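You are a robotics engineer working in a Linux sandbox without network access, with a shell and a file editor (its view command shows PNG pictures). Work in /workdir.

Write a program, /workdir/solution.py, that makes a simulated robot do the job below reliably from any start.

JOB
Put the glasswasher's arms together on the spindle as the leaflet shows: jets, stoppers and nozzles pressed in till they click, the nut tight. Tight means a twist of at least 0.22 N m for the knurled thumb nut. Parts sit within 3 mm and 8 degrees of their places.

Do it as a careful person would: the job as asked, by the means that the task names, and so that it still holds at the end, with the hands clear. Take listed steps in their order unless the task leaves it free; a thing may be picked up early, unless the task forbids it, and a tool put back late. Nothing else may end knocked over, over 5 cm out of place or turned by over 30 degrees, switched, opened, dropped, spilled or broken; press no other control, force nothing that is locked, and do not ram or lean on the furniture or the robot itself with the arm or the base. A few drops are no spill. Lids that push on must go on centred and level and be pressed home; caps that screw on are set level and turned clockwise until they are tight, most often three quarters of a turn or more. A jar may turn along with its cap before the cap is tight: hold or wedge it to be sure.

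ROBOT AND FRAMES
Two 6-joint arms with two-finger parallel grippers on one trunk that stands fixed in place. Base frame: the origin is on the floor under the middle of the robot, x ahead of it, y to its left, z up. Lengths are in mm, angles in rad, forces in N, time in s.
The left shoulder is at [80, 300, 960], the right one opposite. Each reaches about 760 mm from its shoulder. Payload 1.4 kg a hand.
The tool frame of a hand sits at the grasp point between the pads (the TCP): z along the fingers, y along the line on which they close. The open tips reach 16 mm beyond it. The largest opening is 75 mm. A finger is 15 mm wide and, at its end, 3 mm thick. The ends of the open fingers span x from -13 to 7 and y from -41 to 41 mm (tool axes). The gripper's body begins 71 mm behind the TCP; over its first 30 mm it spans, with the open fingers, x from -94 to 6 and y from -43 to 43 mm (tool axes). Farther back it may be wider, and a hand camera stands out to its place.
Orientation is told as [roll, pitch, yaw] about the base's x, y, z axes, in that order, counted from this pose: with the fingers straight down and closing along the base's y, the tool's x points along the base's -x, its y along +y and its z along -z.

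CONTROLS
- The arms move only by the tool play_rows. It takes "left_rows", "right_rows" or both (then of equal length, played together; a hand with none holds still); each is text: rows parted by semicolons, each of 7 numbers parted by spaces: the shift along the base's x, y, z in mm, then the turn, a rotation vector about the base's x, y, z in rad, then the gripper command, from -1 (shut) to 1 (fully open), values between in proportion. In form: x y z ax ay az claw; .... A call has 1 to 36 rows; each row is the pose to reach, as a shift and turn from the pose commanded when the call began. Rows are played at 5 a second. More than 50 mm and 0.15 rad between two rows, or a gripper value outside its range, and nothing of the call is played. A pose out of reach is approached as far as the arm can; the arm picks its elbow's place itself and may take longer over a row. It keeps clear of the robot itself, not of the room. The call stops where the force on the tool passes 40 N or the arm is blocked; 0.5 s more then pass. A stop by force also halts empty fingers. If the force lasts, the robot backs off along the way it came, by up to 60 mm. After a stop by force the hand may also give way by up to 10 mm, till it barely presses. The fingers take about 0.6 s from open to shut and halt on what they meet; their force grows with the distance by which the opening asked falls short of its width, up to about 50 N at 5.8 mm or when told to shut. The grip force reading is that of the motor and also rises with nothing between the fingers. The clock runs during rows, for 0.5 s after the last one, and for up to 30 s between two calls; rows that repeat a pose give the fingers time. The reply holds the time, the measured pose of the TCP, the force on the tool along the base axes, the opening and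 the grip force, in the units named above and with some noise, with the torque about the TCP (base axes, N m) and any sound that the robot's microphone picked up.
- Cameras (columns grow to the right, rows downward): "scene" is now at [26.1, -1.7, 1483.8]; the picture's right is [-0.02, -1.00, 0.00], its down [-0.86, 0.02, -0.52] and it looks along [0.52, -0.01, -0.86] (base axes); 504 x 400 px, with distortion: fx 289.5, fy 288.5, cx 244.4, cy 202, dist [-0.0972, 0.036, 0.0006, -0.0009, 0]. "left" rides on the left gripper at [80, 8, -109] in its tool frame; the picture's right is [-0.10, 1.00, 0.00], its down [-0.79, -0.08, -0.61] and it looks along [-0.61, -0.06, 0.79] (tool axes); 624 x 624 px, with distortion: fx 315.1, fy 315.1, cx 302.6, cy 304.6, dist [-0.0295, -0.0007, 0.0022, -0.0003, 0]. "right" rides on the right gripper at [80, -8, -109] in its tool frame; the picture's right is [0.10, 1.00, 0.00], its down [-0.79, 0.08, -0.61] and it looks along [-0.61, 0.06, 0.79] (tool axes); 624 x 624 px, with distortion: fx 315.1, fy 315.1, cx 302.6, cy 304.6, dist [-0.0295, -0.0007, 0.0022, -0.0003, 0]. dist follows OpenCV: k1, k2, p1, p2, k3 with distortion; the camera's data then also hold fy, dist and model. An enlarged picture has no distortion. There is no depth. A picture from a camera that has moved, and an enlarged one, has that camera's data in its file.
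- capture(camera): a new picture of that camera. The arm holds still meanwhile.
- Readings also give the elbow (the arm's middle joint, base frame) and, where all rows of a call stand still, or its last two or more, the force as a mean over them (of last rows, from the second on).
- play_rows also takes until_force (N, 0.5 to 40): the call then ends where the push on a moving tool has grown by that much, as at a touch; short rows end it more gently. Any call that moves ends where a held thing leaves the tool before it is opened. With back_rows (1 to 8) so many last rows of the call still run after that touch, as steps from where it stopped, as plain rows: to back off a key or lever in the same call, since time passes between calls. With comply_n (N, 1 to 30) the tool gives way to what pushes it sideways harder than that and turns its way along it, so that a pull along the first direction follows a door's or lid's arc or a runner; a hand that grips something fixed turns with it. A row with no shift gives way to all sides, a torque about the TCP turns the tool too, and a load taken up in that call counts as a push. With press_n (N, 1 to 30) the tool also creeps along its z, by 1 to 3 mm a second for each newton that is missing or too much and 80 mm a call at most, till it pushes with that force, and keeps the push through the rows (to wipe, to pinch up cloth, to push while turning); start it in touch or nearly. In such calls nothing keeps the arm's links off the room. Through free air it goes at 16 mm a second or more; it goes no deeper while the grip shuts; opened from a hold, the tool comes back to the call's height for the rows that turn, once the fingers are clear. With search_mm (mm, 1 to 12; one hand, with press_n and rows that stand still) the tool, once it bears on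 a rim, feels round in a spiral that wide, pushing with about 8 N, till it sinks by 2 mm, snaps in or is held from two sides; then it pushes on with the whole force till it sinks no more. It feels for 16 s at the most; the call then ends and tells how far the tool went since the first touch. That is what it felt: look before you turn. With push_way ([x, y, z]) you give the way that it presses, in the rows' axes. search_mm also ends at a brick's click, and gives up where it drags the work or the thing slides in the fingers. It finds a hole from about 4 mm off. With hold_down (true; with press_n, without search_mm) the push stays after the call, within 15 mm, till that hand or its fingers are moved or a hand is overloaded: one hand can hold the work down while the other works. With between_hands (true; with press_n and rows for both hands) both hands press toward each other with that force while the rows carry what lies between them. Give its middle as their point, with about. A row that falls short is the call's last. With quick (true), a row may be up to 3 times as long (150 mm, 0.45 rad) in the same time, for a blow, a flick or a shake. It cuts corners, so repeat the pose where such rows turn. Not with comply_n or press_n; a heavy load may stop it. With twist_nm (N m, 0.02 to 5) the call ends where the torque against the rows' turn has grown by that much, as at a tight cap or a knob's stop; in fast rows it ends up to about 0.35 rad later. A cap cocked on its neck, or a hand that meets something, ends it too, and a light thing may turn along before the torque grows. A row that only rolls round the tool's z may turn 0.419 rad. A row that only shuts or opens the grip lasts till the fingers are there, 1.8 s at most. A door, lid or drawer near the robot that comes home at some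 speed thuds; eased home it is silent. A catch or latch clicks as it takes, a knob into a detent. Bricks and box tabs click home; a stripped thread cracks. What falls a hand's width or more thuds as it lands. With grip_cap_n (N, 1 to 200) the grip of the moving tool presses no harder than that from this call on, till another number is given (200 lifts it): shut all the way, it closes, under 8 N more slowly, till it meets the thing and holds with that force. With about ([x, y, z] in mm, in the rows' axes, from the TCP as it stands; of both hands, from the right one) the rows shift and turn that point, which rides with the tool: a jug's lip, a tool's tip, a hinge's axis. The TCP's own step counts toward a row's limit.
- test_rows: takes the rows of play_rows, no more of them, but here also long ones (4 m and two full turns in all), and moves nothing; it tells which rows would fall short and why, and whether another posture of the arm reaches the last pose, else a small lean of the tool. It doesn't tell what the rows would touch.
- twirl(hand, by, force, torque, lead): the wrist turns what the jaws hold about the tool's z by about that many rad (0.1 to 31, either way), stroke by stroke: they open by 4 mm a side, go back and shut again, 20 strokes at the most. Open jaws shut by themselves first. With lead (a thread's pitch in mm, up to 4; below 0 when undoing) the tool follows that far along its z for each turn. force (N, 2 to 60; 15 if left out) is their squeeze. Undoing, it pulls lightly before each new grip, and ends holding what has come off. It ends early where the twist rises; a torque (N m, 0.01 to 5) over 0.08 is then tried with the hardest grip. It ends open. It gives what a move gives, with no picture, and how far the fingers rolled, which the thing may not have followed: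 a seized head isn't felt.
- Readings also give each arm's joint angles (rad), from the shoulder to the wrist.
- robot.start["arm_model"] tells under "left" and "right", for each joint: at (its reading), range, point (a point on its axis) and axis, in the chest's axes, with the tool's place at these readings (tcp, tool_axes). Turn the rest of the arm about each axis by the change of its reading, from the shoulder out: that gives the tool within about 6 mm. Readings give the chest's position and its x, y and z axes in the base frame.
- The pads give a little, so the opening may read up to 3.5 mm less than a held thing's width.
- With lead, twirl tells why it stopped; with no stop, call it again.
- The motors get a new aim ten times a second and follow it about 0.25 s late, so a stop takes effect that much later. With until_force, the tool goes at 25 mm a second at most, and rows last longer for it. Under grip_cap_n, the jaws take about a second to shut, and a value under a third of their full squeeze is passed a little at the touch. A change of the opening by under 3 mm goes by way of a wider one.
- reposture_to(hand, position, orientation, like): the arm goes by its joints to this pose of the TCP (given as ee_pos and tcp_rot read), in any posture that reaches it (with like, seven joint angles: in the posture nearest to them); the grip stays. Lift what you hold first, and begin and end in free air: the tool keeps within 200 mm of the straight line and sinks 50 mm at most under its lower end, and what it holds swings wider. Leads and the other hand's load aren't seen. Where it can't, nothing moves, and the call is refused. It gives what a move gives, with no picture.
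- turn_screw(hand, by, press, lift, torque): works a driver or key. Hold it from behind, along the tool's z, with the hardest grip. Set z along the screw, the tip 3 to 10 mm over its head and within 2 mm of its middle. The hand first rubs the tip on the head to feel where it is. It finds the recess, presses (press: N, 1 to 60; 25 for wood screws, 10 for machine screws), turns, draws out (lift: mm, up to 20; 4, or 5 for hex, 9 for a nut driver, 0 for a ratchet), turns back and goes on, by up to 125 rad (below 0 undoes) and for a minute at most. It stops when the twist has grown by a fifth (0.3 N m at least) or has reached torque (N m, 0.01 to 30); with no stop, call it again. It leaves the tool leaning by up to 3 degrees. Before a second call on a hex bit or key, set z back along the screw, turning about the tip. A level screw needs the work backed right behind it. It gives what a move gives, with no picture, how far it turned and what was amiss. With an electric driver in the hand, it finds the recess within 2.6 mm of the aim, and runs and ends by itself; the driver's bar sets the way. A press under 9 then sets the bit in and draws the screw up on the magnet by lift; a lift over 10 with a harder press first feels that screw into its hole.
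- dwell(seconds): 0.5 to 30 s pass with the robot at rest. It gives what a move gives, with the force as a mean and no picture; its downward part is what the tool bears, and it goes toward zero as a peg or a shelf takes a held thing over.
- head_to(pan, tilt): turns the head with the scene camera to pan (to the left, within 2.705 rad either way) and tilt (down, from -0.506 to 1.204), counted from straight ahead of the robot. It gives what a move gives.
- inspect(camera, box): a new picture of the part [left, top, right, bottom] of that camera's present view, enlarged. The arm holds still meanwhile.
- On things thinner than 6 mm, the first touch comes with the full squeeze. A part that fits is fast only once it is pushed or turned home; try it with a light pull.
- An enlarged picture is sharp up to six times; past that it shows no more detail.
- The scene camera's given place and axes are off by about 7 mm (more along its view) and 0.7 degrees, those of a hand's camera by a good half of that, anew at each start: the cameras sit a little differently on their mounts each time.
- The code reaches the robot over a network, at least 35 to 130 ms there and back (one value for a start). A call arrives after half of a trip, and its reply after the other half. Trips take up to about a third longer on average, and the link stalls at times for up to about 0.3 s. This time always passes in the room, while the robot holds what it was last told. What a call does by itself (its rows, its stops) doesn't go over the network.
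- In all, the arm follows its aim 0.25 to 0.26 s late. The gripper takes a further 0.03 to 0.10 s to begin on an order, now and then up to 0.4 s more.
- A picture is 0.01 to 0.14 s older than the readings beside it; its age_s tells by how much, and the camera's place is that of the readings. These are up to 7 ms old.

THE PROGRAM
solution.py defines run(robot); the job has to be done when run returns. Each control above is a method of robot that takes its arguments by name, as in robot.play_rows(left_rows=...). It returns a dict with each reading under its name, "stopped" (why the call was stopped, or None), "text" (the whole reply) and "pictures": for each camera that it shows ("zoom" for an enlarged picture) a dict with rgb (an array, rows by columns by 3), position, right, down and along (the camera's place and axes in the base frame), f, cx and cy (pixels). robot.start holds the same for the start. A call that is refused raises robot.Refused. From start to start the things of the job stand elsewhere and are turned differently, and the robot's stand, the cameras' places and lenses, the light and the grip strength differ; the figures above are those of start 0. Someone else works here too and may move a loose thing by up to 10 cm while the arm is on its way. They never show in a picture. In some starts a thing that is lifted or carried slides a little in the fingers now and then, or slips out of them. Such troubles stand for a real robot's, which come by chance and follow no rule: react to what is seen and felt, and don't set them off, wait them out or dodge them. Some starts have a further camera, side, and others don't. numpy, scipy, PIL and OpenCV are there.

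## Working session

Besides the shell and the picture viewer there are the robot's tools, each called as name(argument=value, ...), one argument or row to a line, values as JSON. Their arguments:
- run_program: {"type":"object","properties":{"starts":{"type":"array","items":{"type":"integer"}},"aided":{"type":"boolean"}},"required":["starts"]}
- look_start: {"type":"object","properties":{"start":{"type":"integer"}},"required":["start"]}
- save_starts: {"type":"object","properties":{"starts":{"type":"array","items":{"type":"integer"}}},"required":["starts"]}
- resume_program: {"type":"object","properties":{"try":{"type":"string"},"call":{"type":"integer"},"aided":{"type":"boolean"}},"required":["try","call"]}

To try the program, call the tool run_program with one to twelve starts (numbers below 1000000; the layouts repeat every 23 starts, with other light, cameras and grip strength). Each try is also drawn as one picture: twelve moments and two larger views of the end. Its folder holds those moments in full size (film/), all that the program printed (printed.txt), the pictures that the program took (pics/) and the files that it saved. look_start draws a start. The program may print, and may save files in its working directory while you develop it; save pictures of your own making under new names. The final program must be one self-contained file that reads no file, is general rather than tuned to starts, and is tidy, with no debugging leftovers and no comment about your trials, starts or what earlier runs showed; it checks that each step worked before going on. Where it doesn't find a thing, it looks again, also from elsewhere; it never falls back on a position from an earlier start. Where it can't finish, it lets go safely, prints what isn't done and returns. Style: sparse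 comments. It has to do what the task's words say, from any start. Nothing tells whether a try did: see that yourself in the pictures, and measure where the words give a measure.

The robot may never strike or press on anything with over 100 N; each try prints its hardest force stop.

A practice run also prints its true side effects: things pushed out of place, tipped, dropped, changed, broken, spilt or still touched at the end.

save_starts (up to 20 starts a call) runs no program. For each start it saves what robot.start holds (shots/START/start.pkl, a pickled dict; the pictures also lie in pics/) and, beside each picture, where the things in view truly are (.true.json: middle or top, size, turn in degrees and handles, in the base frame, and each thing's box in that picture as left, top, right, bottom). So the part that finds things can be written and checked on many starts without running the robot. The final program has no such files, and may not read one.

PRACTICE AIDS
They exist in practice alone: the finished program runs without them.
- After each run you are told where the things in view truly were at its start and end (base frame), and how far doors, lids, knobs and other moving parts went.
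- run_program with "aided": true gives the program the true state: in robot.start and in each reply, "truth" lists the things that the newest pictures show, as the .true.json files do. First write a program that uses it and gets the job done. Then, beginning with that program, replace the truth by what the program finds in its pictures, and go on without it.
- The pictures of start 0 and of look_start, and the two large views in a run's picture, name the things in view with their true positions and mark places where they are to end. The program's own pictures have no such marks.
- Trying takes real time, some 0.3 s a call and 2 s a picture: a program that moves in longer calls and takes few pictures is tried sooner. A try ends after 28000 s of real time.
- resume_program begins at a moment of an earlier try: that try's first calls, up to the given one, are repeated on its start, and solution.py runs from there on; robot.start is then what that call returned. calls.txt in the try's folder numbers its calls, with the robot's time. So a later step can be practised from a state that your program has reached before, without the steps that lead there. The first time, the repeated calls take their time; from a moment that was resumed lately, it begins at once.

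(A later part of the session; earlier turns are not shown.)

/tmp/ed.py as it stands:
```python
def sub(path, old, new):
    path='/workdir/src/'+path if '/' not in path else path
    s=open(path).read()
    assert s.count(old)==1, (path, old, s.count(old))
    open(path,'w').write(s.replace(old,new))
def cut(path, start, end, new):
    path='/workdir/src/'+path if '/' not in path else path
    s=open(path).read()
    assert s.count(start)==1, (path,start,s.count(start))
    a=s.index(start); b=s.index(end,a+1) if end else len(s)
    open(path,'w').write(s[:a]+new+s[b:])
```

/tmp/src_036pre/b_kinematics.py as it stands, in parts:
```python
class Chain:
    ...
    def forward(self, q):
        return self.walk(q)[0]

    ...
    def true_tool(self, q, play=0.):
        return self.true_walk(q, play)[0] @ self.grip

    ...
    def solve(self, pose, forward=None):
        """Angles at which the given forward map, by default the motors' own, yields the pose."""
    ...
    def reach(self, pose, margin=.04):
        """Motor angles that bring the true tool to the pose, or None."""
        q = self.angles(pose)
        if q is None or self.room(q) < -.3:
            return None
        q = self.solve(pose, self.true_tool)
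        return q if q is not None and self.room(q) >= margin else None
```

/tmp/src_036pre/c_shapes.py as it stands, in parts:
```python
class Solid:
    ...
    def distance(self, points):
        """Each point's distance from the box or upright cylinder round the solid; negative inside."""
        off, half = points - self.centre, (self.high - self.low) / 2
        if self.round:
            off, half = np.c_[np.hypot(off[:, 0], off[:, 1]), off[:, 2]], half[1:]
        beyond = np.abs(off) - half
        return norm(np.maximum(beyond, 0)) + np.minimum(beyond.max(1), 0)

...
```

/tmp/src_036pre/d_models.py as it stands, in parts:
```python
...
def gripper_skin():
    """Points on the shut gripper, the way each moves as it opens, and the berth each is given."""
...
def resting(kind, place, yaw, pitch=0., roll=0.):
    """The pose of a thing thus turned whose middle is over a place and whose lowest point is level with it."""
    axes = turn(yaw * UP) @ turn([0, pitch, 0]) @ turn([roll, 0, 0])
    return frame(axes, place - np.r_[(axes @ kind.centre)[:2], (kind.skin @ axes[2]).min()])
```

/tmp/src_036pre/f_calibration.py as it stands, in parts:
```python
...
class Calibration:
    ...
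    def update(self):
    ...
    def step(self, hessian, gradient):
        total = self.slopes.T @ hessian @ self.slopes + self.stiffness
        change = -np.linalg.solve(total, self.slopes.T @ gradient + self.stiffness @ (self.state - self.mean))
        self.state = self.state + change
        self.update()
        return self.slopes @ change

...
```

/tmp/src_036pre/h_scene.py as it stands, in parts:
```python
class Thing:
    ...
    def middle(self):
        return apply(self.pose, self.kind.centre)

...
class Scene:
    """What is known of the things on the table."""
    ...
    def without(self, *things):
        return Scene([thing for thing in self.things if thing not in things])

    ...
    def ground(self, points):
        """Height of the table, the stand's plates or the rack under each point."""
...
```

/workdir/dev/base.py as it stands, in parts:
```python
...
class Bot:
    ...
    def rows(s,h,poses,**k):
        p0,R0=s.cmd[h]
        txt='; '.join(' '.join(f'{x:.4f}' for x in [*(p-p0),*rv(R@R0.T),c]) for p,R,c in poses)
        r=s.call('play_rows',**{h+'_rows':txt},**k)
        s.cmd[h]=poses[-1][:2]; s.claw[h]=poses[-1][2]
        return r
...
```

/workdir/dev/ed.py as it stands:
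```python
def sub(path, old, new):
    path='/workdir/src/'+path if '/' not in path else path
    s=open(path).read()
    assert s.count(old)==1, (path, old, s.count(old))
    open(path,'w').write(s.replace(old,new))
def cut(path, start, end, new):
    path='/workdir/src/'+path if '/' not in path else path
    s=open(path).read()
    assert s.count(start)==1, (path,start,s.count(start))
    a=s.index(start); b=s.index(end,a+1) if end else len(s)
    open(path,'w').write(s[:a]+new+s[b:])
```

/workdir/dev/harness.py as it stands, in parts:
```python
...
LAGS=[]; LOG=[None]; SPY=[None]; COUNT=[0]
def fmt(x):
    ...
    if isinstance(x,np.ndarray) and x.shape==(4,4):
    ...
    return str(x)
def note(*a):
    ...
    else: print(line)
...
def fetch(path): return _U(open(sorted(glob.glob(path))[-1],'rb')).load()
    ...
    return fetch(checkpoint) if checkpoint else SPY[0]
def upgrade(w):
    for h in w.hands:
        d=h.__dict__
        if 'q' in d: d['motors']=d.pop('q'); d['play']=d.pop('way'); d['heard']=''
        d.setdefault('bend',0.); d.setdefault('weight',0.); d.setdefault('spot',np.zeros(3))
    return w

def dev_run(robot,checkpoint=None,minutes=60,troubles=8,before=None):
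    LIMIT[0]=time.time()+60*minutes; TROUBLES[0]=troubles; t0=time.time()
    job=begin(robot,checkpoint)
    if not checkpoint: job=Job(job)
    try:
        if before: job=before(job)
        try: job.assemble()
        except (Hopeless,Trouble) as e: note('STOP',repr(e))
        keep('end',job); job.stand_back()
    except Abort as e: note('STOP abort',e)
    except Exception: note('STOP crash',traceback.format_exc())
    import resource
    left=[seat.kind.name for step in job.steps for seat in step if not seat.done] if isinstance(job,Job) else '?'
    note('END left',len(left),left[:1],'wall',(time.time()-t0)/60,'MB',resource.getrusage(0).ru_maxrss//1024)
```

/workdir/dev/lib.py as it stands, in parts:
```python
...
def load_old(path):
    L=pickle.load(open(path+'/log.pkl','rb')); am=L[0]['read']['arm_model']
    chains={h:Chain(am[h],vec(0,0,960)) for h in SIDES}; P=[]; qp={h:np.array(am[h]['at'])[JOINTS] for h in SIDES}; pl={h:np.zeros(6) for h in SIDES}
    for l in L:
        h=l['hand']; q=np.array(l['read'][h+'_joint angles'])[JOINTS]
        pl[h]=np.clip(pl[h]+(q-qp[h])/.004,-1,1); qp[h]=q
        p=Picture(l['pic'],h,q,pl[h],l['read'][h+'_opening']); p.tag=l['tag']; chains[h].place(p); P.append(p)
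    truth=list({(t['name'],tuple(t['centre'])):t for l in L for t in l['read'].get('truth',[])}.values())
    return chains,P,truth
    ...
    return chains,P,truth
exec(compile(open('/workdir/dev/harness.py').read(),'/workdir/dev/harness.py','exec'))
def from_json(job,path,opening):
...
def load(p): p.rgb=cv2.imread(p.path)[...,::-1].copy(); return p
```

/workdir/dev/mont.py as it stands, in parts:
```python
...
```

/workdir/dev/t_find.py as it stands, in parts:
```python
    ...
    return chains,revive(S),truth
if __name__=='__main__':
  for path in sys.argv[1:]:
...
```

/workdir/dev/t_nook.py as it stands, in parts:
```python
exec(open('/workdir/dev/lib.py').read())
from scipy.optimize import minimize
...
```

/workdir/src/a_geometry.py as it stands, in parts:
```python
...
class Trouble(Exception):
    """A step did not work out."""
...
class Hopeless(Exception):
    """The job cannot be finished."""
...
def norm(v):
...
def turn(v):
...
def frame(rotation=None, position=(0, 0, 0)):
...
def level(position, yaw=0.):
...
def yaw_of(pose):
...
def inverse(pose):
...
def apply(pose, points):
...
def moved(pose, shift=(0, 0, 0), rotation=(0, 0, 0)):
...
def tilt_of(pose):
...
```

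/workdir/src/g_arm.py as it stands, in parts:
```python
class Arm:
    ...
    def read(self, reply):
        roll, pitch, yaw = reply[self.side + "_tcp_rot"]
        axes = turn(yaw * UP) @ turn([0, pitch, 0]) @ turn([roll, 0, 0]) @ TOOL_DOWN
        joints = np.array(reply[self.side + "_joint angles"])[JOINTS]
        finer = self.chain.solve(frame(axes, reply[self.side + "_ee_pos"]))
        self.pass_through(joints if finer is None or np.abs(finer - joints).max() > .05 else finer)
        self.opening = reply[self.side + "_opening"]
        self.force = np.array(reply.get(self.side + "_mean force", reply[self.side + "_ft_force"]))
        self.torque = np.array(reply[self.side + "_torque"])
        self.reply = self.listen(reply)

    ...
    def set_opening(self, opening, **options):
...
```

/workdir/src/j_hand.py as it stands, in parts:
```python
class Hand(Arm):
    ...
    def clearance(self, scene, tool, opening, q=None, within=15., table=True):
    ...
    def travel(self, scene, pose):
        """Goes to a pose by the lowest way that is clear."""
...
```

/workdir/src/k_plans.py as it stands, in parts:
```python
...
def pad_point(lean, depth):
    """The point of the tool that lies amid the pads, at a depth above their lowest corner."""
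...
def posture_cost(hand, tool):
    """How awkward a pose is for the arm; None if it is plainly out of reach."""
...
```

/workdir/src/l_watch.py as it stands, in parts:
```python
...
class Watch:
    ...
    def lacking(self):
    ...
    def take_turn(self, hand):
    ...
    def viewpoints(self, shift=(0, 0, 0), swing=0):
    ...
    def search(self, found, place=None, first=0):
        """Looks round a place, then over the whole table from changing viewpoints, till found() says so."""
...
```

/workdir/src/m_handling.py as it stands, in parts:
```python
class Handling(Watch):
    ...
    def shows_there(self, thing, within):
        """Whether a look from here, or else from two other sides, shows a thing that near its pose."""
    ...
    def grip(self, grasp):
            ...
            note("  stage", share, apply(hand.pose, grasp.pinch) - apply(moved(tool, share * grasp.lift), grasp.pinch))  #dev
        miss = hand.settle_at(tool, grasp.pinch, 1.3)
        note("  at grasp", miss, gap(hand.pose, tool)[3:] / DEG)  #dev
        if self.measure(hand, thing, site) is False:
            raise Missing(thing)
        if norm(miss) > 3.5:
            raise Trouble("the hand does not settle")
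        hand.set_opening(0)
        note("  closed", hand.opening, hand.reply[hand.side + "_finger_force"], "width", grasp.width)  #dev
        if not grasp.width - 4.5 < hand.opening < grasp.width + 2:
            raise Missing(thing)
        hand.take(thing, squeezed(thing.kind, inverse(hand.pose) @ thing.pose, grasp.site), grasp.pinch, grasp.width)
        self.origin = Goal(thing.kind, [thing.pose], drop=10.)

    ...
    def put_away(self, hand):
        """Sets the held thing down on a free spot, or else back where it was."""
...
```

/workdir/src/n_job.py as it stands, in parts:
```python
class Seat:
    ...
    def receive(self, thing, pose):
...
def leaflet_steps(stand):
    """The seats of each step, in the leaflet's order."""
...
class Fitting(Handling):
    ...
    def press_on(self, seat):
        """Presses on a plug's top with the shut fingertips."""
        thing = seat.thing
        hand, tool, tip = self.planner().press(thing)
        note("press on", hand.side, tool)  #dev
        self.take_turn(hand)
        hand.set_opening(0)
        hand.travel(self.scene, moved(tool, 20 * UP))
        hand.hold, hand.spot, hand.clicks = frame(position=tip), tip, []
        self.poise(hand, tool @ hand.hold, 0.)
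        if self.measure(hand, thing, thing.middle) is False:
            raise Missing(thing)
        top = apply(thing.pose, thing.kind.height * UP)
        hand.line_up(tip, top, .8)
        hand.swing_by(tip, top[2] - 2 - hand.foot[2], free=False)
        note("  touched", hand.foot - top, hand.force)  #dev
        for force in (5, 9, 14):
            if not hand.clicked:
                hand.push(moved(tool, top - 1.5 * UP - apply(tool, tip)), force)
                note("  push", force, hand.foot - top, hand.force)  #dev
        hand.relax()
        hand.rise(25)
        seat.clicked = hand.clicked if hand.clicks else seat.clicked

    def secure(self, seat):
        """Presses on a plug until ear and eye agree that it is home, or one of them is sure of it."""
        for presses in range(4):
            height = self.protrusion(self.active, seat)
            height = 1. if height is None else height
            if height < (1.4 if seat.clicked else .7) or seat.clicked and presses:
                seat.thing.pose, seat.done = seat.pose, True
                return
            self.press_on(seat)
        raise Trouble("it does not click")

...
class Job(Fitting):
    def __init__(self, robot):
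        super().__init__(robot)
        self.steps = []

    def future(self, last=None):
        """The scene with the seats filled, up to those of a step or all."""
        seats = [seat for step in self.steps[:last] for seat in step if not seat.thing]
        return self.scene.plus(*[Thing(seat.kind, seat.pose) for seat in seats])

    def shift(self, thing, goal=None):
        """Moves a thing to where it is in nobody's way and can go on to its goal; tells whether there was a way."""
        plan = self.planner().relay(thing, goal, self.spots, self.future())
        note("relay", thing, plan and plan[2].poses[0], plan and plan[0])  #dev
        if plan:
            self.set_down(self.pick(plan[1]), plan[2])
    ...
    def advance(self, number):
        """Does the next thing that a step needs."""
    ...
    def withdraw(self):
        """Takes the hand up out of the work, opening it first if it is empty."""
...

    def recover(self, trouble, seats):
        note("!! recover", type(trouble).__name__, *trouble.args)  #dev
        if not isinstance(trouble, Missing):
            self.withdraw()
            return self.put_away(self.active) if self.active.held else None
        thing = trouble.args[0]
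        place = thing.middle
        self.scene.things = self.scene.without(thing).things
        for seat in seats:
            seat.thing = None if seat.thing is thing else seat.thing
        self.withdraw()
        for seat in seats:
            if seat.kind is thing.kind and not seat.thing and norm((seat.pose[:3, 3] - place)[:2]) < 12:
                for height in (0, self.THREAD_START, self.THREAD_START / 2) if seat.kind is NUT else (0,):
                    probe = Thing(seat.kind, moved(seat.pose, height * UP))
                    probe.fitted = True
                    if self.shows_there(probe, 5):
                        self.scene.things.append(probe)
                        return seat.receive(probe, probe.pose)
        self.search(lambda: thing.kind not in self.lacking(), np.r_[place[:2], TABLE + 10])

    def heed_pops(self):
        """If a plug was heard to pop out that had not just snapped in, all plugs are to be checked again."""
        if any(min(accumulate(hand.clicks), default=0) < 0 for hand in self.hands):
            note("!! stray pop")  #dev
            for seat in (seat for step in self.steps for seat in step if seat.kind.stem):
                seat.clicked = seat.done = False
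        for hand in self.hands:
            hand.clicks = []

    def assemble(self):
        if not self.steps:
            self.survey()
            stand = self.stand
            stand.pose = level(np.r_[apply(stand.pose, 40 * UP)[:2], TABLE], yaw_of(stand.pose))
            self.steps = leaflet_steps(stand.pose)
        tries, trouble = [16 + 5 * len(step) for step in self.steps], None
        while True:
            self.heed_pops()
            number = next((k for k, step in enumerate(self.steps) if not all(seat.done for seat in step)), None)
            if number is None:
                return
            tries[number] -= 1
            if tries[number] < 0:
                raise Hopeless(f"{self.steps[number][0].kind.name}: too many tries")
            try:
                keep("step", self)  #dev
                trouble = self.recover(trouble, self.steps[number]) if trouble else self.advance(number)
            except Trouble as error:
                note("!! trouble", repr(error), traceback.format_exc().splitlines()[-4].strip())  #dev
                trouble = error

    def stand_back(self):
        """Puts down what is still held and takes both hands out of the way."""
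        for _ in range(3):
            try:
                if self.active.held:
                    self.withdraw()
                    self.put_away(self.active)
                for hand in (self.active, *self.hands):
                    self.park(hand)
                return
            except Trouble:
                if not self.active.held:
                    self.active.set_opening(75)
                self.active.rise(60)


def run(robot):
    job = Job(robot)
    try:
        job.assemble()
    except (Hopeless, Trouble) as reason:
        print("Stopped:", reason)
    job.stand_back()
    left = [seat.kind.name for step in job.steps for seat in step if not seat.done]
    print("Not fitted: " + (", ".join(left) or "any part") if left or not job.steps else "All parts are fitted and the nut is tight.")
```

```bash
cd /workdir; cat > /tmp/e2.py <<'EOF'
exec(open('/tmp/ed.py').read())
n='n_job.py'
sub(n,'''            if height < (1.4 if seat.clicked else .7) or seat.clicked and presses:
                seat.thing.pose, seat.done = seat.pose, True
                return
            self.press_on(seat)
        raise Trouble("it does not click")''','''            if height < (1.4 if seat.clicked or presses > 1 else .7) or seat.clicked and presses:
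                seat.thing.pose, seat.done = seat.pose, True
                return
            if presses < 3:
                self.press_on(seat)
        seat.thing.fitted, seat.thing = False, None
        raise Trouble("it does not click")''')
cut(n,'''    def recover(self, trouble, seats):''','''    def heed_pops''','''    def recover(self, trouble):
        note("!! recover", type(trouble).__name__, *trouble.args)  #dev
        if not isinstance(trouble, Missing):
            self.withdraw()
            return self.put_away(self.active) if self.active.held else None
        thing = trouble.args[0]
        place = thing.middle
        self.scene.things = self.scene.without(thing).things
        for seat in self.seats:
            seat.thing = None if seat.thing is thing else seat.thing
        self.withdraw()
        for seat in self.steps[self.due]:
            if seat.kind is thing.kind and not seat.thing and norm((seat.pose[:3, 3] - place)[:2]) < 12:
                for height in (0, self.THREAD_START, self.THREAD_START / 2) if seat.kind is NUT else (0,):
                    probe = Thing(seat.kind, moved(seat.pose, height * UP))
                    probe.fitted = True
                    if self.shows_there(probe, 5):
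                        self.scene.things.append(probe)
                        return seat.receive(probe, probe.pose)
        self.search(lambda: thing.kind not in self.lacking(), np.r_[place[:2], TABLE + 10])

''')
sub(n,'''            for seat in (seat for step in self.steps for seat in step if seat.kind.stem):
                seat.clicked = seat.done = False''','''            for seat in self.seats:
                seat.clicked, seat.done = False, seat.done and not seat.kind.stem''')
cut(n,'''        while True:
            self.heed_pops()''','''    def stand_back''','''        while self.due is not None:
            tries[self.due] -= 1
            if tries[self.due] < 0:
                raise Hopeless(f"{self.steps[self.due][0].kind.name}: too many tries")
            try:
                keep("step", self)  #dev
                if trouble:
                    self.recover(trouble)
                else:
                    self.advance(self.due)
                trouble = None
            except Trouble as error:
                note("!! trouble", repr(error), traceback.format_exc().splitlines()[-4].strip())  #dev
                trouble = error
            self.heed_pops()

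''')
sub(n,'''        self.steps = []

''','''        self.steps = []

    @property
    def seats(self):
        return [seat for step in self.steps for seat in step]

    @property
    def due(self):
        """The number of the first step that is not done."""
        return next((k for k, step in enumerate(self.steps) if not all(seat.done for seat in step)), None)

''')
sub(n,'left = [seat.kind.name for step in job.steps for seat in step if not seat.done]','left = [seat.kind.name for seat in job.seats if not seat.done]')
sub('/workdir/dev/harness.py','def upgrade(w):','''NAMES={'blue jet':'blue wash jet','yellow jet':'yellow wash jet','nozzle':'red rinse nozzle','stopper':'end stopper','bush':'bearing bush','sleeve':'spacer sleeve','nut':'knurled thumb nut','wash arm':'plastic wash arm','rinse arm':'steel rinse arm'}
def truth(job,hand,seat,shift=None):
    T=[t for t in getattr(SPY[0],'truth',None) or [] if t['name']==NAMES[seat.kind.name]]
    if not T: return
    mine=apply(hand.pose@hand.hold,seat.kind.centre) if hand.held else apply(seat.pose,seat.kind.centre)
    t=min(T,key=lambda t:norm(mine-t['centre'])); st=[t['centre'] for t in SPY[0].truth if 'stand' in t['name'] or 'spindle' in t['name']]
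    note('  truth',seat.kind.name,hand.side,t['centre'],t['tilt'],t['yaw'],'believed',None if shift is None else mine-apply(seat.pose,seat.kind.centre)-shift,'seat',seat.pose[:3,3],'tool',hand.pose,'stand',st[:1])
def upgrade(w):''')
sub('/workdir/dev/harness.py','''    import resource
''','''    import resource
    pickle.dump(LAGS,open('lags.pkl','wb'))
''')
EOF
python3 /tmp/e2.py
cat > dev/mock.py <<'EOF'
# offline: the whole job on a kinematic mock with true vision and random slips
exec(open('/workdir/dev/lib.py').read())
import json
KIND={v:next(k for k in PARTS if k.name==n) for n,v in NAMES.items()}
class Refused(Exception): pass
class Mock:
    Refused=Refused
    def __init__(s,start,rng,slip):
        s.start=start; s.rng=rng; s.slip=slip; s.t=0; s.n=0
    def attach(s,job,true):
        s.job=job; s.true=true; s.H={h.side:dict(h=h,aim=h.motors.copy(),q=h.motors.copy(),open=75.,held=None,hold=None) for h in job.hands}; s.turns=0; s.snapped=set()
    def reply(s,heard=None,stopped=None):
        r={'stopped':stopped,'heard':heard,'t':s.t}; s.n+=1
        for side,d in s.H.items():
            p=d['h'].chain.forward(d['q'])
            r.update({side+'_tcp_rot':Rotation.from_matrix(p[:3,:3]@TOOL_DOWN).as_euler('xyz'),side+'_ee_pos':p[:3,3],side+'_joint angles':np.insert(d['q'],2,0),side+'_opening':d['open'],side+'_ft_force':[0,0,0],side+'_finger_force':0,side+'_torque':[0,0,max(.08,(s.turns-6.2)*11)]})
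        return r
    def dwell(s,seconds): s.t+=seconds; return s.reply()
    def reposture_to(s,hand,position,orientation,like):
        s.H[hand]['aim']=s.H[hand]['q'].copy(); s.t+=1; return s.reply()
    def seat_at(s,t,within):
        for seat in s.job.seats:
            if seat.kind is t.kind and norm((seat.pose[:3,3]-t.pose[:3,3])[:2])<within and tilt_of(t.pose)<.2 and not any(o is not t and o.kind is t.kind and norm(o.pose[:3,3]-seat.pose[:3,3])<3 for o in s.true.things):
                if t.pose[2,3]<(seat.pose[2,3]+t.kind.stem if t.kind.stem else TABLE+SPINDLE_TOP): return seat
    def land(s,t,scatter):
        others=s.true.without(t)
        if seat:=s.seat_at(t,5):
            t.pose=moved(seat.pose,(9.5 if t.kind is NUT else 2 if t.kind.stem and t not in s.snapped else 0)*UP); return
        for k in range(500):
            c=t.middle+s.rng.normal(size=3)*(scatter+k*.15); c[2]=TABLE; k_=t.kind
            if not k_.round:
                roll=np.arctan2(t.pose[2,1],t.pose[2,2]); roll=np.sign(roll)*np.ceil(abs(roll)/(np.pi/2)-.2)*np.pi/2
                if abs(abs(roll)-np.pi/2)<.1 and abs(np.arctan2(t.pose[2,1],t.pose[2,2]))>1.7: roll=0
                args=(yaw_of(t.pose)+s.rng.normal()*(scatter+k*.15)/100,0,roll)
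            elif scatter: args=[(0,0,0),(0,0,np.pi),(s.rng.uniform(0,6.3),np.pi/2,0)][s.rng.choice(3,p=[.15,.05,.8] if k_.stem or k_ is SLEEVE else [.8,.2,0] if k_ is NUT else [1,0,0])]
            else: args=(0,0,0) if t.pose[2,2]>.7 else (0,0,np.pi) if t.pose[2,2]<-.7 else (np.arctan2(t.pose[1,2],t.pose[0,2]),np.pi/2,0)
            if k_ in(SLEEVE,BUSH) and args[2]: args=(0,0,0)
            c[2]=others.ground(c[None])[0] if k_.round else TABLE
            pose=resting(k_,c,*args)
            if others.clearance(apply(pose,k_.skin),table=False)>-.3: t.pose=pose; return
    def play_rows(s,**k):
        side='left' if 'left_rows' in k else 'right'; d=s.H[side]; h=d['h']; rows=np.array([r.split() for r in k[side+'_rows'].split(';')],float)
        assert len(rows)<=36; steps=np.diff(np.vstack([np.zeros(7),rows]),axis=0); assert norm(steps[:,:3]).max()<=50 and norm(steps[:,3:6]).max()<=.155,steps
        o=h.chain.forward(d['aim']); heard=None; s.t+=.7+.2*len(rows)
        for row in rows:
            q=h.chain.solve(moved(o,row[:3],row[3:6]))
            if q is None: note('   mock: out of reach'); continue
            d['aim']=q; before=h.chain.true_tool(d['q']); q=q-h.bend; d['q']=np.clip(d['q'],q-Arm.BAND,q+Arm.BAND); tool=h.chain.true_tool(d['q']); t=d['held']
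            if t:
                if t.kind is NUT and s.seat_at(t,4): s.turns-=gap(tool,before)[5]/2/np.pi; t.pose=moved(s.seat_at(t,4).pose,max(9.5-1.5*s.turns,0)*UP) if t.pose[2,3]<TABLE+124 else tool@d['hold']; continue
                t.pose=tool@d['hold']
                if t.kind.stem and (seat:=s.seat_at(t,3)) and t.pose[2,3]<seat.pose[2,3]+1.5 and t not in s.snapped and d['lucky']: s.snapped.add(t); heard='snap'
                d['fuse']-=1
                if d['fuse']==0:
                    d['held']=None; d['open']=0.; s.land(t,3+(t.pose[2,3]-TABLE)/3); note('   mock: slip',t); d['aim']=d['q'].copy()
                    return s.reply('thud','the held thing left the tool')
            elif d['open']<1:
                tip=apply(tool,[3,0,16])
                for t in s.true.things:
                    if t.kind.stem and s.seat_at(t,3) and t not in s.snapped and norm(tip-t.middle-10*UP)<5: s.snapped.add(t); heard='snap'; s.land(t,0)
                    elif t.kind in PARTS and t.kind.round and not s.seat_at(t,3) and t.distance(tip[None])[0]<3: t.pose=moved(t.pose,(tool-before)[:3,3]*[1,1,0]); d['pushed']=t
        if t:=d.pop('pushed',None): s.land(t,1)
        want=(rows[-1,6]+1)*37.5; tool=h.chain.true_tool(d['q'])
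        if d['held'] and want>d['open']: t=d['held']; d['held']=None; t.kind is NUT and s.turns>.5 or s.land(t,0)
        if not d['held'] and want<1<d['open']:
            near=[t for t in s.true.things if t.kind in PARTS and t.distance(apply(tool,[[0,0,12],[4,0,14],[-4,0,10]])).min()<.5]
            if near:
                t=min(near,key=lambda t:t.kind.radius); d.update(held=t,hold=inverse(tool)@t.pose,open=h.width-1,lucky=s.rng.random()<.7,fuse=s.rng.integers(12,45) if s.rng.random()<s.slip and not s.seat_at(t,4) else -1)
        if not d['held']: d['open']=want
        return s.reply(heard)
class MockJob(Job):
    def twin(s,thing,within):
        T=[t for t in s.robot.true.of(thing.kind) if norm(t.middle-thing.middle)<within]
        return min(T,key=lambda t:norm(t.middle-thing.middle)) if T else None
    def measure(s,hand,thing,point):
        if t:=s.twin(thing,8):
            if norm(t.middle-thing.middle)>.5 or abs(t.pose[:3,2]@thing.pose[:3,2])<.99: thing.pose=t.pose if thing.kind.round or t.pose[:3,0]@thing.pose[:3,0]>0 else t.pose@level((0,0,0),np.pi)
        return bool(t)
    def measure_hold(s,hand,picture=None): return False
    def aim(s,*a): return np.zeros(3),False
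    def protrusion(s,hand,seat): t=s.twin(seat.thing,5); return t and t.pose[2,3]-seat.pose[2,3]
    def photograph(s,viewpoints):
        for hand,pose in viewpoints[:2]:
            try: s.take_turn(hand); hand.travel(s.scene,pose); hand.set_opening(75)
            except Trouble as e: note('   mock: no viewpoint',e)
    def review(s,pictures):
        s.scene.things=[t for t in s.scene.things if t.fitted or t.kind not in PARTS]
        s.scene.things+=[Thing(t.kind,t.pose) for t in s.robot.true.of(*PARTS) if not any(o.kind is t.kind and norm(o.middle-t.middle)<10 for o in s.scene.things)]
def layout(n):
    T={}
    for f in glob.glob(f'shots/{n}/pics/*.true.json'):
        d=json.load(open(f))
        for t in (d if isinstance(d,list) else d['things']): T[t['name'],tuple(t['centre'])]=t
    return list(T.values())
def mock(path,seed,slip):
    old=fetch(path); rng=np.random.default_rng(seed); start=pickle.load(open('shots/0/start.pkl','rb')); r=Mock(start,rng,slip); SPY[0]=r
    job=MockJob(r); job.robot=r; job.scene=old.scene; job.spots=old.spots
    for h,o in zip(job.hands,old.hands):
        h.chain,h.lens=o.chain,o.lens; h.motors=h.aim=h.chain.reach(h.home)
    stand=job.stand; stand.pose=level(np.r_[apply(stand.pose,40*UP)[:2],TABLE],yaw_of(stand.pose)); job.steps=leaflet_steps(stand.pose)
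    r.attach(job,Scene([Thing(t.kind,t.pose) for t in job.scene.things])); t0=time.time(); TROUBLES[0]=25
    LOG[0]=open(f'/tmp/mock_{seed}.log','w')
    try: job.assemble(); job.stand_back(); end='ok'
    except (Hopeless,Trouble,Abort) as e: end=repr(e)
    except Exception: end=traceback.format_exc()
    print(path,seed,end,f'robot {r.t:.0f}s calls {r.n} cpu {time.time()-t0:.0f}s left',sum(not s.done for s in job.seats),'snapped',len(r.snapped),'turns %.1f'%r.turns,flush=True)
keep=show=lambda *a,**k:None
if __name__=='__main__':
    for a in sys.argv[2:]:
        d,seed=a.split(':'); mock(sorted(glob.glob(f'runs/{d}/keep/*step.pkl'))[0],int(seed),float(sys.argv[1]))
EOF
(timeout 550 python3 dev/mock.py .15 035_start1:1 > /tmp/o1 2>&1 &) ; timeout 550 python3 dev/mock.py .15 035_start2:2; cat /tmp/o1; grep -ahE "== fit|!! |relay|mock|shove|strokes" /tmp/mock_2.log | cut -c1-150 | head -60
```

```text
[0 t0 c7] == fit bush [545.52 -55.78 759.5 ] 2.57
[15 t41 c28] relay blue jet@[474.1 -50.  745.2] yaw0.0 tilt0.0 None None
[15 t41 c53] relay yellow jet@[596.5  20.9 740.7] yaw0.0 tilt0.0 T[345. 150. 740.] h-0 l-180 0.79
[25 t72 c54]    mock: slip yellow jet@[491.   90.  761.1] yaw0.0 tilt180.0
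[26 t72 c54] !! trouble Missing(<__main__.Thing object at 0x7f69e2df6f30>) stopped = self.send(aims[1:] + aims[-1:] * rest, **options)
[26 t72 c54] !! recover Missing yellow jet@[493.7  72.6 821.4] yaw-0.1 tilt0.4
[38 t94 c73] relay blue jet@[474.1 -50.  745.2] yaw0.0 tilt0.0 None None
[38 t94 c99] relay nozzle@[ 531.6 -105.3  745.3] yaw-0.0 tilt0.1 T[ 420. -180.  740.] h-0 l-180 0.83
[51 t128 c116] relay blue jet@[474.1 -50.  745.2] yaw0.0 tilt0.0 None None
[51 t128 c140] == fit wash arm [545.52 -55.78 771.5 ] 3.09
[70 t176 c143] == fit blue jet [ 545.27 -105.78  790.9 ] 0.41
[81 t204 c145]    mock: slip blue jet@[511.5 -71.8 753. ] yaw-114.6 tilt90.0
[82 t204 c145] !! trouble Missing(<__main__.Thing object at 0x7f69e2740de0>) stopped = self.send(aims[1:] + aims[-1:] * rest, **options)
[82 t204 c145] !! recover Missing blue jet@[ 548.3 -104.6  813.6] yaw15.0 tilt0.0
[96 t233 c148] == fit blue jet [ 545.27 -105.78  790.9 ] 0.42
[116 t276 c149] !! trouble Missing(<__main__.Thing object at 0x7f69e2740c20>) ~~~~~~~~~~~~~^^^^^^
[116 t276 c149] !! recover Missing blue jet@[ 540.9 -107.9  790.9] yaw0.0 tilt0.0
[128 t302 c157] == fit blue jet [ 545.27 -105.78  790.9 ] 2.15
[144 t340 c172] == fit yellow jet [ 544.94 -171.78  790.9 ] 0.12
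[153 t364 c173]    mock: slip yellow jet@[ 526.5 -155.6  753. ] yaw-97.3 tilt90.0
[154 t364 c173] !! trouble Missing(<__main__.Thing object at 0x7f69e2741160>) stopped = self.send(aims[1:] + aims[-1:] * rest, **options)
[154 t364 c173] !! recover Missing yellow jet@[ 547.3 -171.2  804.5] yaw30.1 tilt0.0
[168 t388 c200] relay blue jet@[ 524.  -108.6  744.3] yaw0.0 tilt0.0 None None
[168 t388 c205] relay blue jet@[ 541.8 -110.7  744.3] yaw0.0 tilt0.0 None None
[168 t388 c211] relay blue jet@[474.1 -50.  745.2] yaw0.0 tilt0.0 None None
[168 t388 c213] relay blue jet@[511.5 -71.8 753. ] yaw-114.6 tilt90.0 None None
[168 t388 c246] !! trouble Missing(<__main__.Thing object at 0x7f69e2741240>) ~~~~~~~~~~~~~~^^^^^^^^^^^^^^^^^^^^^^^^^^^^^^^^^^^^^^^^^^^^^^^^
[168 t388 c246] !! recover Missing blue jet@[ 524.  -108.6  744.3] yaw0.0 tilt0.0
[173 t399 c266] relay blue jet@[ 524.  -108.6  744.3] yaw0.0 tilt0.0 None None
[173 t399 c271] relay blue jet@[ 541.8 -110.7  744.3] yaw0.0 tilt0.0 None None
[173 t399 c278] relay blue jet@[474.1 -50.  745.2] yaw0.0 tilt0.0 None None
[173 t399 c279] relay blue jet@[511.5 -71.8 753. ] yaw-114.6 tilt90.0 None None
[173 t399 c308] !! trouble Missing(<__main__.Thing object at 0x7f69e2743930>) ~~~~~~~~~~~~~~^^^^^^^^^^^^^^^^^^^^^^^^^^^^^^^^^^^^^^^^^^^^^^^^
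[173 t399 c308] !! recover Missing blue jet@[ 524.  -108.6  744.3] yaw0.0 tilt0.0
[178 t411 c332] relay blue jet@[ 524.  -108.6  744.3] yaw0.0 tilt0.0 None None
[178 t411 c337] relay blue jet@[ 541.8 -110.7  744.3] yaw0.0 tilt0.0 None None
[178 t411 c344] relay blue jet@[474.1 -50.  745.2] yaw0.0 tilt0.0 None None
[178 t411 c345] relay blue jet@[511.5 -71.8 753. ] yaw-114.6 tilt90.0 None None
[178 t411 c378] !! trouble Missing(<__main__.Thing object at 0x7f69e2743a10>) ~~~~~~~~~~~~~~^^^^^^^^^^^^^^^^^^^^^^^^^^^^^^^^^^^^^^^^^^^^^^^^
[178 t411 c378] !! recover Missing blue jet@[ 524.  -108.6  744.3] yaw0.0 tilt0.0
[183 t422 c405] relay blue jet@[ 524.  -108.6  744.3] yaw0.0 tilt0.0 None None
[183 t422 c410] relay blue jet@[ 541.8 -110.7  744.3] yaw0.0 tilt0.0 None None
[183 t422 c416] relay blue jet@[474.1 -50.  745.2] yaw0.0 tilt0.0 None None
[183 t422 c418] relay blue jet@[511.5 -71.8 753. ] yaw-114.6 tilt90.0 None None
[183 t422 c451] !! trouble Missing(<__main__.Thing object at 0x7f69e2743b60>) ~~~~~~~~~~~~~~^^^^^^^^^^^^^^^^^^^^^^^^^^^^^^^^^^^^^^^^^^^^^^^^
[183 t422 c451] !! recover Missing blue jet@[ 524.  -108.6  744.3] yaw0.0 tilt0.0
[188 t433 c473] relay blue jet@[ 524.  -108.6  744.3] yaw0.0 tilt0.0 None None
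[188 t433 c477] relay blue jet@[ 541.8 -110.7  744.3] yaw0.0 tilt0.0 None None
[188 t433 c483] relay blue jet@[474.1 -50.  745.2] yaw0.0 tilt0.0 None None
[188 t433 c485] relay blue jet@[511.5 -71.8 753. ] yaw-114.6 tilt90.0 None None
[188 t433 c515] !! trouble Missing(<__main__.Thing object at 0x7f69e2743cb0>) ~~~~~~~~~~~~~~^^^^^^^^^^^^^^^^^^^^^^^^^^^^^^^^^^^^^^^^^^^^^^^^
[188 t433 c515] !! recover Missing blue jet@[ 524.  -108.6  744.3] yaw0.0 tilt0.0
```

```bash
cd /workdir; pkill -f dev/mock.py; cat /tmp/o1; grep -ahE "== fit|!! |relay|mock|shove|strokes|END" /tmp/mock_1.log | cut -c1-120 | head -50
```

```text
[0 t0 c6] == fit bush [546.99  47.43 759.5 ] 2.55
[17 t40 c19] relay blue jet@[546.1  -2.6 745.2] yaw0.0 tilt0.0 T[375. -30. 740.] h-0 l-180 1.39
[33 t80 c31] == fit wash arm [546.99  47.43 771.5 ] 2.33
[52 t128 c35] == fit blue jet [547.11  -2.57 790.9 ] 0.76
[69 t166 c38] == fit blue jet [546.87  97.43 790.9 ] 0.41
[92 t220 c41] !! trouble Missing(<__main__.Thing object at 0x7fcd69ac2690>) ~~~~~~~~~~~~~^^^^^^
[92 t220 c41] !! recover Missing blue jet@[542.8  99.5 790.9] yaw0.0 tilt0.0
[107 t252 c46] == fit blue jet [546.87  97.43 790.9 ] 1.86
[127 t298 c49] !! trouble Missing(<__main__.Thing object at 0x7fcd6946c440>) ~~~~~~~~~~~~~^^^^^^
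[127 t298 c49] !! recover Missing blue jet@[542.1  93.4 790.9] yaw0.0 tilt0.0
[145 t341 c60] == fit blue jet [546.87  97.43 790.9 ] 2.45
[169 t395 c77] == fit yellow jet [547.27 -68.57 790.9 ] 0.44
[183 t426 c91] == fit yellow jet [546.71 163.43 790.9 ] 2.60
[197 t461 c112] relay blue jet@[543.9 102.  744.3] yaw0.0 tilt0.0 None None
[197 t461 c119] relay blue jet@[526.2 103.  744.3] yaw0.0 tilt0.0 None None
[197 t461 c143] !! trouble Missing(<__main__.Thing object at 0x7fcd6946c590>) ~~~~~~~~~~~~~~^^^^^^^^^^^^^^^^^^^^^^^^^^^^
[197 t461 c143] !! recover Missing blue jet@[543.9 102.  744.3] yaw0.0 tilt0.0
[203 t475 c163] relay blue jet@[543.9 102.  744.3] yaw0.0 tilt0.0 None None
[203 t475 c170] relay blue jet@[526.2 103.  744.3] yaw0.0 tilt0.0 None None
[203 t475 c194] !! trouble Missing(<__main__.Thing object at 0x7fcd6946c2f0>) ~~~~~~~~~~~~~~^^^^^^^^^^^^^^^^^^^^^^^^^^^^
[203 t475 c194] !! recover Missing blue jet@[543.9 102.  744.3] yaw0.0 tilt0.0
[208 t487 c213] relay blue jet@[543.9 102.  744.3] yaw0.0 tilt0.0 None None
[208 t487 c220] relay blue jet@[526.2 103.  744.3] yaw0.0 tilt0.0 None None
[208 t487 c244] !! trouble Missing(<__main__.Thing object at 0x7fcd6946d630>) ~~~~~~~~~~~~~~^^^^^^^^^^^^^^^^^^^^^^^^^^^^
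[208 t487 c244] !! recover Missing blue jet@[543.9 102.  744.3] yaw0.0 tilt0.0
[213 t499 c261] relay blue jet@[543.9 102.  744.3] yaw0.0 tilt0.0 None None
[213 t499 c267] relay blue jet@[526.2 103.  744.3] yaw0.0 tilt0.0 None None
[213 t499 c291] !! trouble Missing(<__main__.Thing object at 0x7fcd6946e9e0>) ~~~~~~~~~~~~~~^^^^^^^^^^^^^^^^^^^^^^^^^^^^
[213 t499 c291] !! recover Missing blue jet@[543.9 102.  744.3] yaw0.0 tilt0.0
[218 t511 c306] relay blue jet@[543.9 102.  744.3] yaw0.0 tilt0.0 None None
[218 t511 c313] relay blue jet@[526.2 103.  744.3] yaw0.0 tilt0.0 None None
[218 t511 c338] !! trouble Missing(<__main__.Thing object at 0x7fcd6946eac0>) ~~~~~~~~~~~~~~^^^^^^^^^^^^^^^^^^^^^^^^^^^^
[218 t511 c338] !! recover Missing blue jet@[543.9 102.  744.3] yaw0.0 tilt0.0
[223 t524 c355] relay blue jet@[543.9 102.  744.3] yaw0.0 tilt0.0 None None
[223 t524 c360] relay blue jet@[526.2 103.  744.3] yaw0.0 tilt0.0 None None
[223 t524 c384] !! trouble Missing(<__main__.Thing object at 0x7fcd6946ec80>) ~~~~~~~~~~~~~~^^^^^^^^^^^^^^^^^^^^^^^^^^^^
[223 t524 c384] !! recover Missing blue jet@[543.9 102.  744.3] yaw0.0 tilt0.0
[228 t536 c402] relay blue jet@[543.9 102.  744.3] yaw0.0 tilt0.0 None None
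[228 t536 c408] relay blue jet@[526.2 103.  744.3] yaw0.0 tilt0.0 None None
[228 t536 c433] !! trouble Missing(<__main__.Thing object at 0x7fcd6946edd0>) ~~~~~~~~~~~~~~^^^^^^^^^^^^^^^^^^^^^^^^^^^^
[228 t536 c433] !! recover Missing blue jet@[543.9 102.  744.3] yaw0.0 tilt0.0
[233 t548 c450] relay blue jet@[543.9 102.  744.3] yaw0.0 tilt0.0 None None
[233 t548 c456] relay blue jet@[526.2 103.  744.3] yaw0.0 tilt0.0 None None
[233 t548 c478] !! trouble Missing(<__main__.Thing object at 0x7fcd6946ef20>) ~~~~~~~~~~~~~~^^^^^^^^^^^^^^^^^^^^^^^^^^^^
[233 t548 c478] !! recover Missing blue jet@[543.9 102.  744.3] yaw0.0 tilt0.0
[238 t560 c496] relay blue jet@[543.9 102.  744.3] yaw0.0 tilt0.0 None None
[238 t560 c502] relay blue jet@[526.2 103.  744.3] yaw0.0 tilt0.0 None None
[238 t560 c525] !! trouble Missing(<__main__.Thing object at 0x7fcd6946f070>) ~~~~~~~~~~~~~~^^^^^^^^^^^^^^^^^^^^^^^^^^^^
[238 t560 c525] !! recover Missing blue jet@[543.9 102.  744.3] yaw0.0 tilt0.0
```

```bash
cd /workdir; cat > dev/t_nook.py <<'EOF'
exec(open('/workdir/dev/lib.py').read())
job=fetch('runs/035_start2/keep/0112_step.pkl')
th=min(job.scene.of(BLUE),key=lambda t:norm(t.middle[:2]-[474,-50])); sc=job.scene.without(th); print(fmt(th),fmt(job.stand),apply(inverse(job.stand.pose),th.pose[:3,3]))
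pts,ways,_=gripper_skin(); res=[]; t=time.time()
for h,l,r in product(HEADINGS,vec(-30,-15,0,15,30,45)*DEG,vec(0,-20,20,-40,40)*DEG):
    axes=turn(h*UP)@turn([r,0,0])@turn([0,-l,0])@TOOL_DOWN; tool=frame(axes,th.pose[:3,3]+6*UP-axes@pad_point(l,3))
    hs=[x for x in job.hands if posture_cost(x,tool) is not None and x.chain.reach(tool) is not None]
    if not hs: continue
    for k in range(4):
        way=turn((h+k*np.pi/2)*UP)[:,0]
        back=next((b for b in range(10,40,2) if th.distance(apply(moved(tool,-b*way),pts)).min()>2.5),None)
        if back is None: continue
        room=min(hs[0].clearance(sc,moved(tool,(d-back)*way+u*UP),0.) for d,u in((0,0),(11,0),(22,0),(0,20),(22,20)))
        res.append((room,h/DEG,l/DEG,r/DEG,k,back,hs[0].side))
print(len(res),time.time()-t)
for r in sorted(res,reverse=True)[:12]: print(*map(fmt,r))
print('no roll')
for r in sorted([r for r in res if r[3]==0],reverse=True)[:8]: print(*map(fmt,r))
EOF
python3 dev/t_nook.py
```

```text
blue jet@[474.1 -50.  745.2] yaw0.0 tilt0.0 stand@[545.5 -55.8 740. ] yaw-0.3 tilt0.0 [-71.48   5.43   5.22]
1417 58.96635317802429
2.17 -60.00 45.00 -20.00 0 22 left
0.76 -45.00 45.00 -40.00 0 20 left
0.61 15.00 -15.00 -40.00 2 20 left
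0.30 0.00 0.00 -40.00 2 20 left
-0.11 30.00 -15.00 -20.00 2 20 left
-0.15 45.00 -15.00 -20.00 1 24 left
-0.17 -45.00 45.00 -20.00 0 22 left
-0.24 15.00 -15.00 -40.00 3 14 left
-0.29 30.00 -15.00 -40.00 1 34 left
-0.40 45.00 -15.00 -40.00 1 34 left
-0.40 -60.00 45.00 -40.00 0 20 left
-0.67 0.00 0.00 -40.00 3 16 left
no roll
-1.51 -75.00 -30.00 0.00 2 24 right
-2.12 60.00 -15.00 0.00 2 20 left
-2.53 75.00 -30.00 0.00 1 18 left
-2.65 75.00 -15.00 0.00 1 18 left
-3.90 -60.00 -30.00 0.00 2 24 right
-4.23 75.00 -15.00 0.00 2 20 left
-4.72 60.00 -15.00 0.00 3 18 left
-4.75 75.00 -30.00 0.00 3 18 left
```

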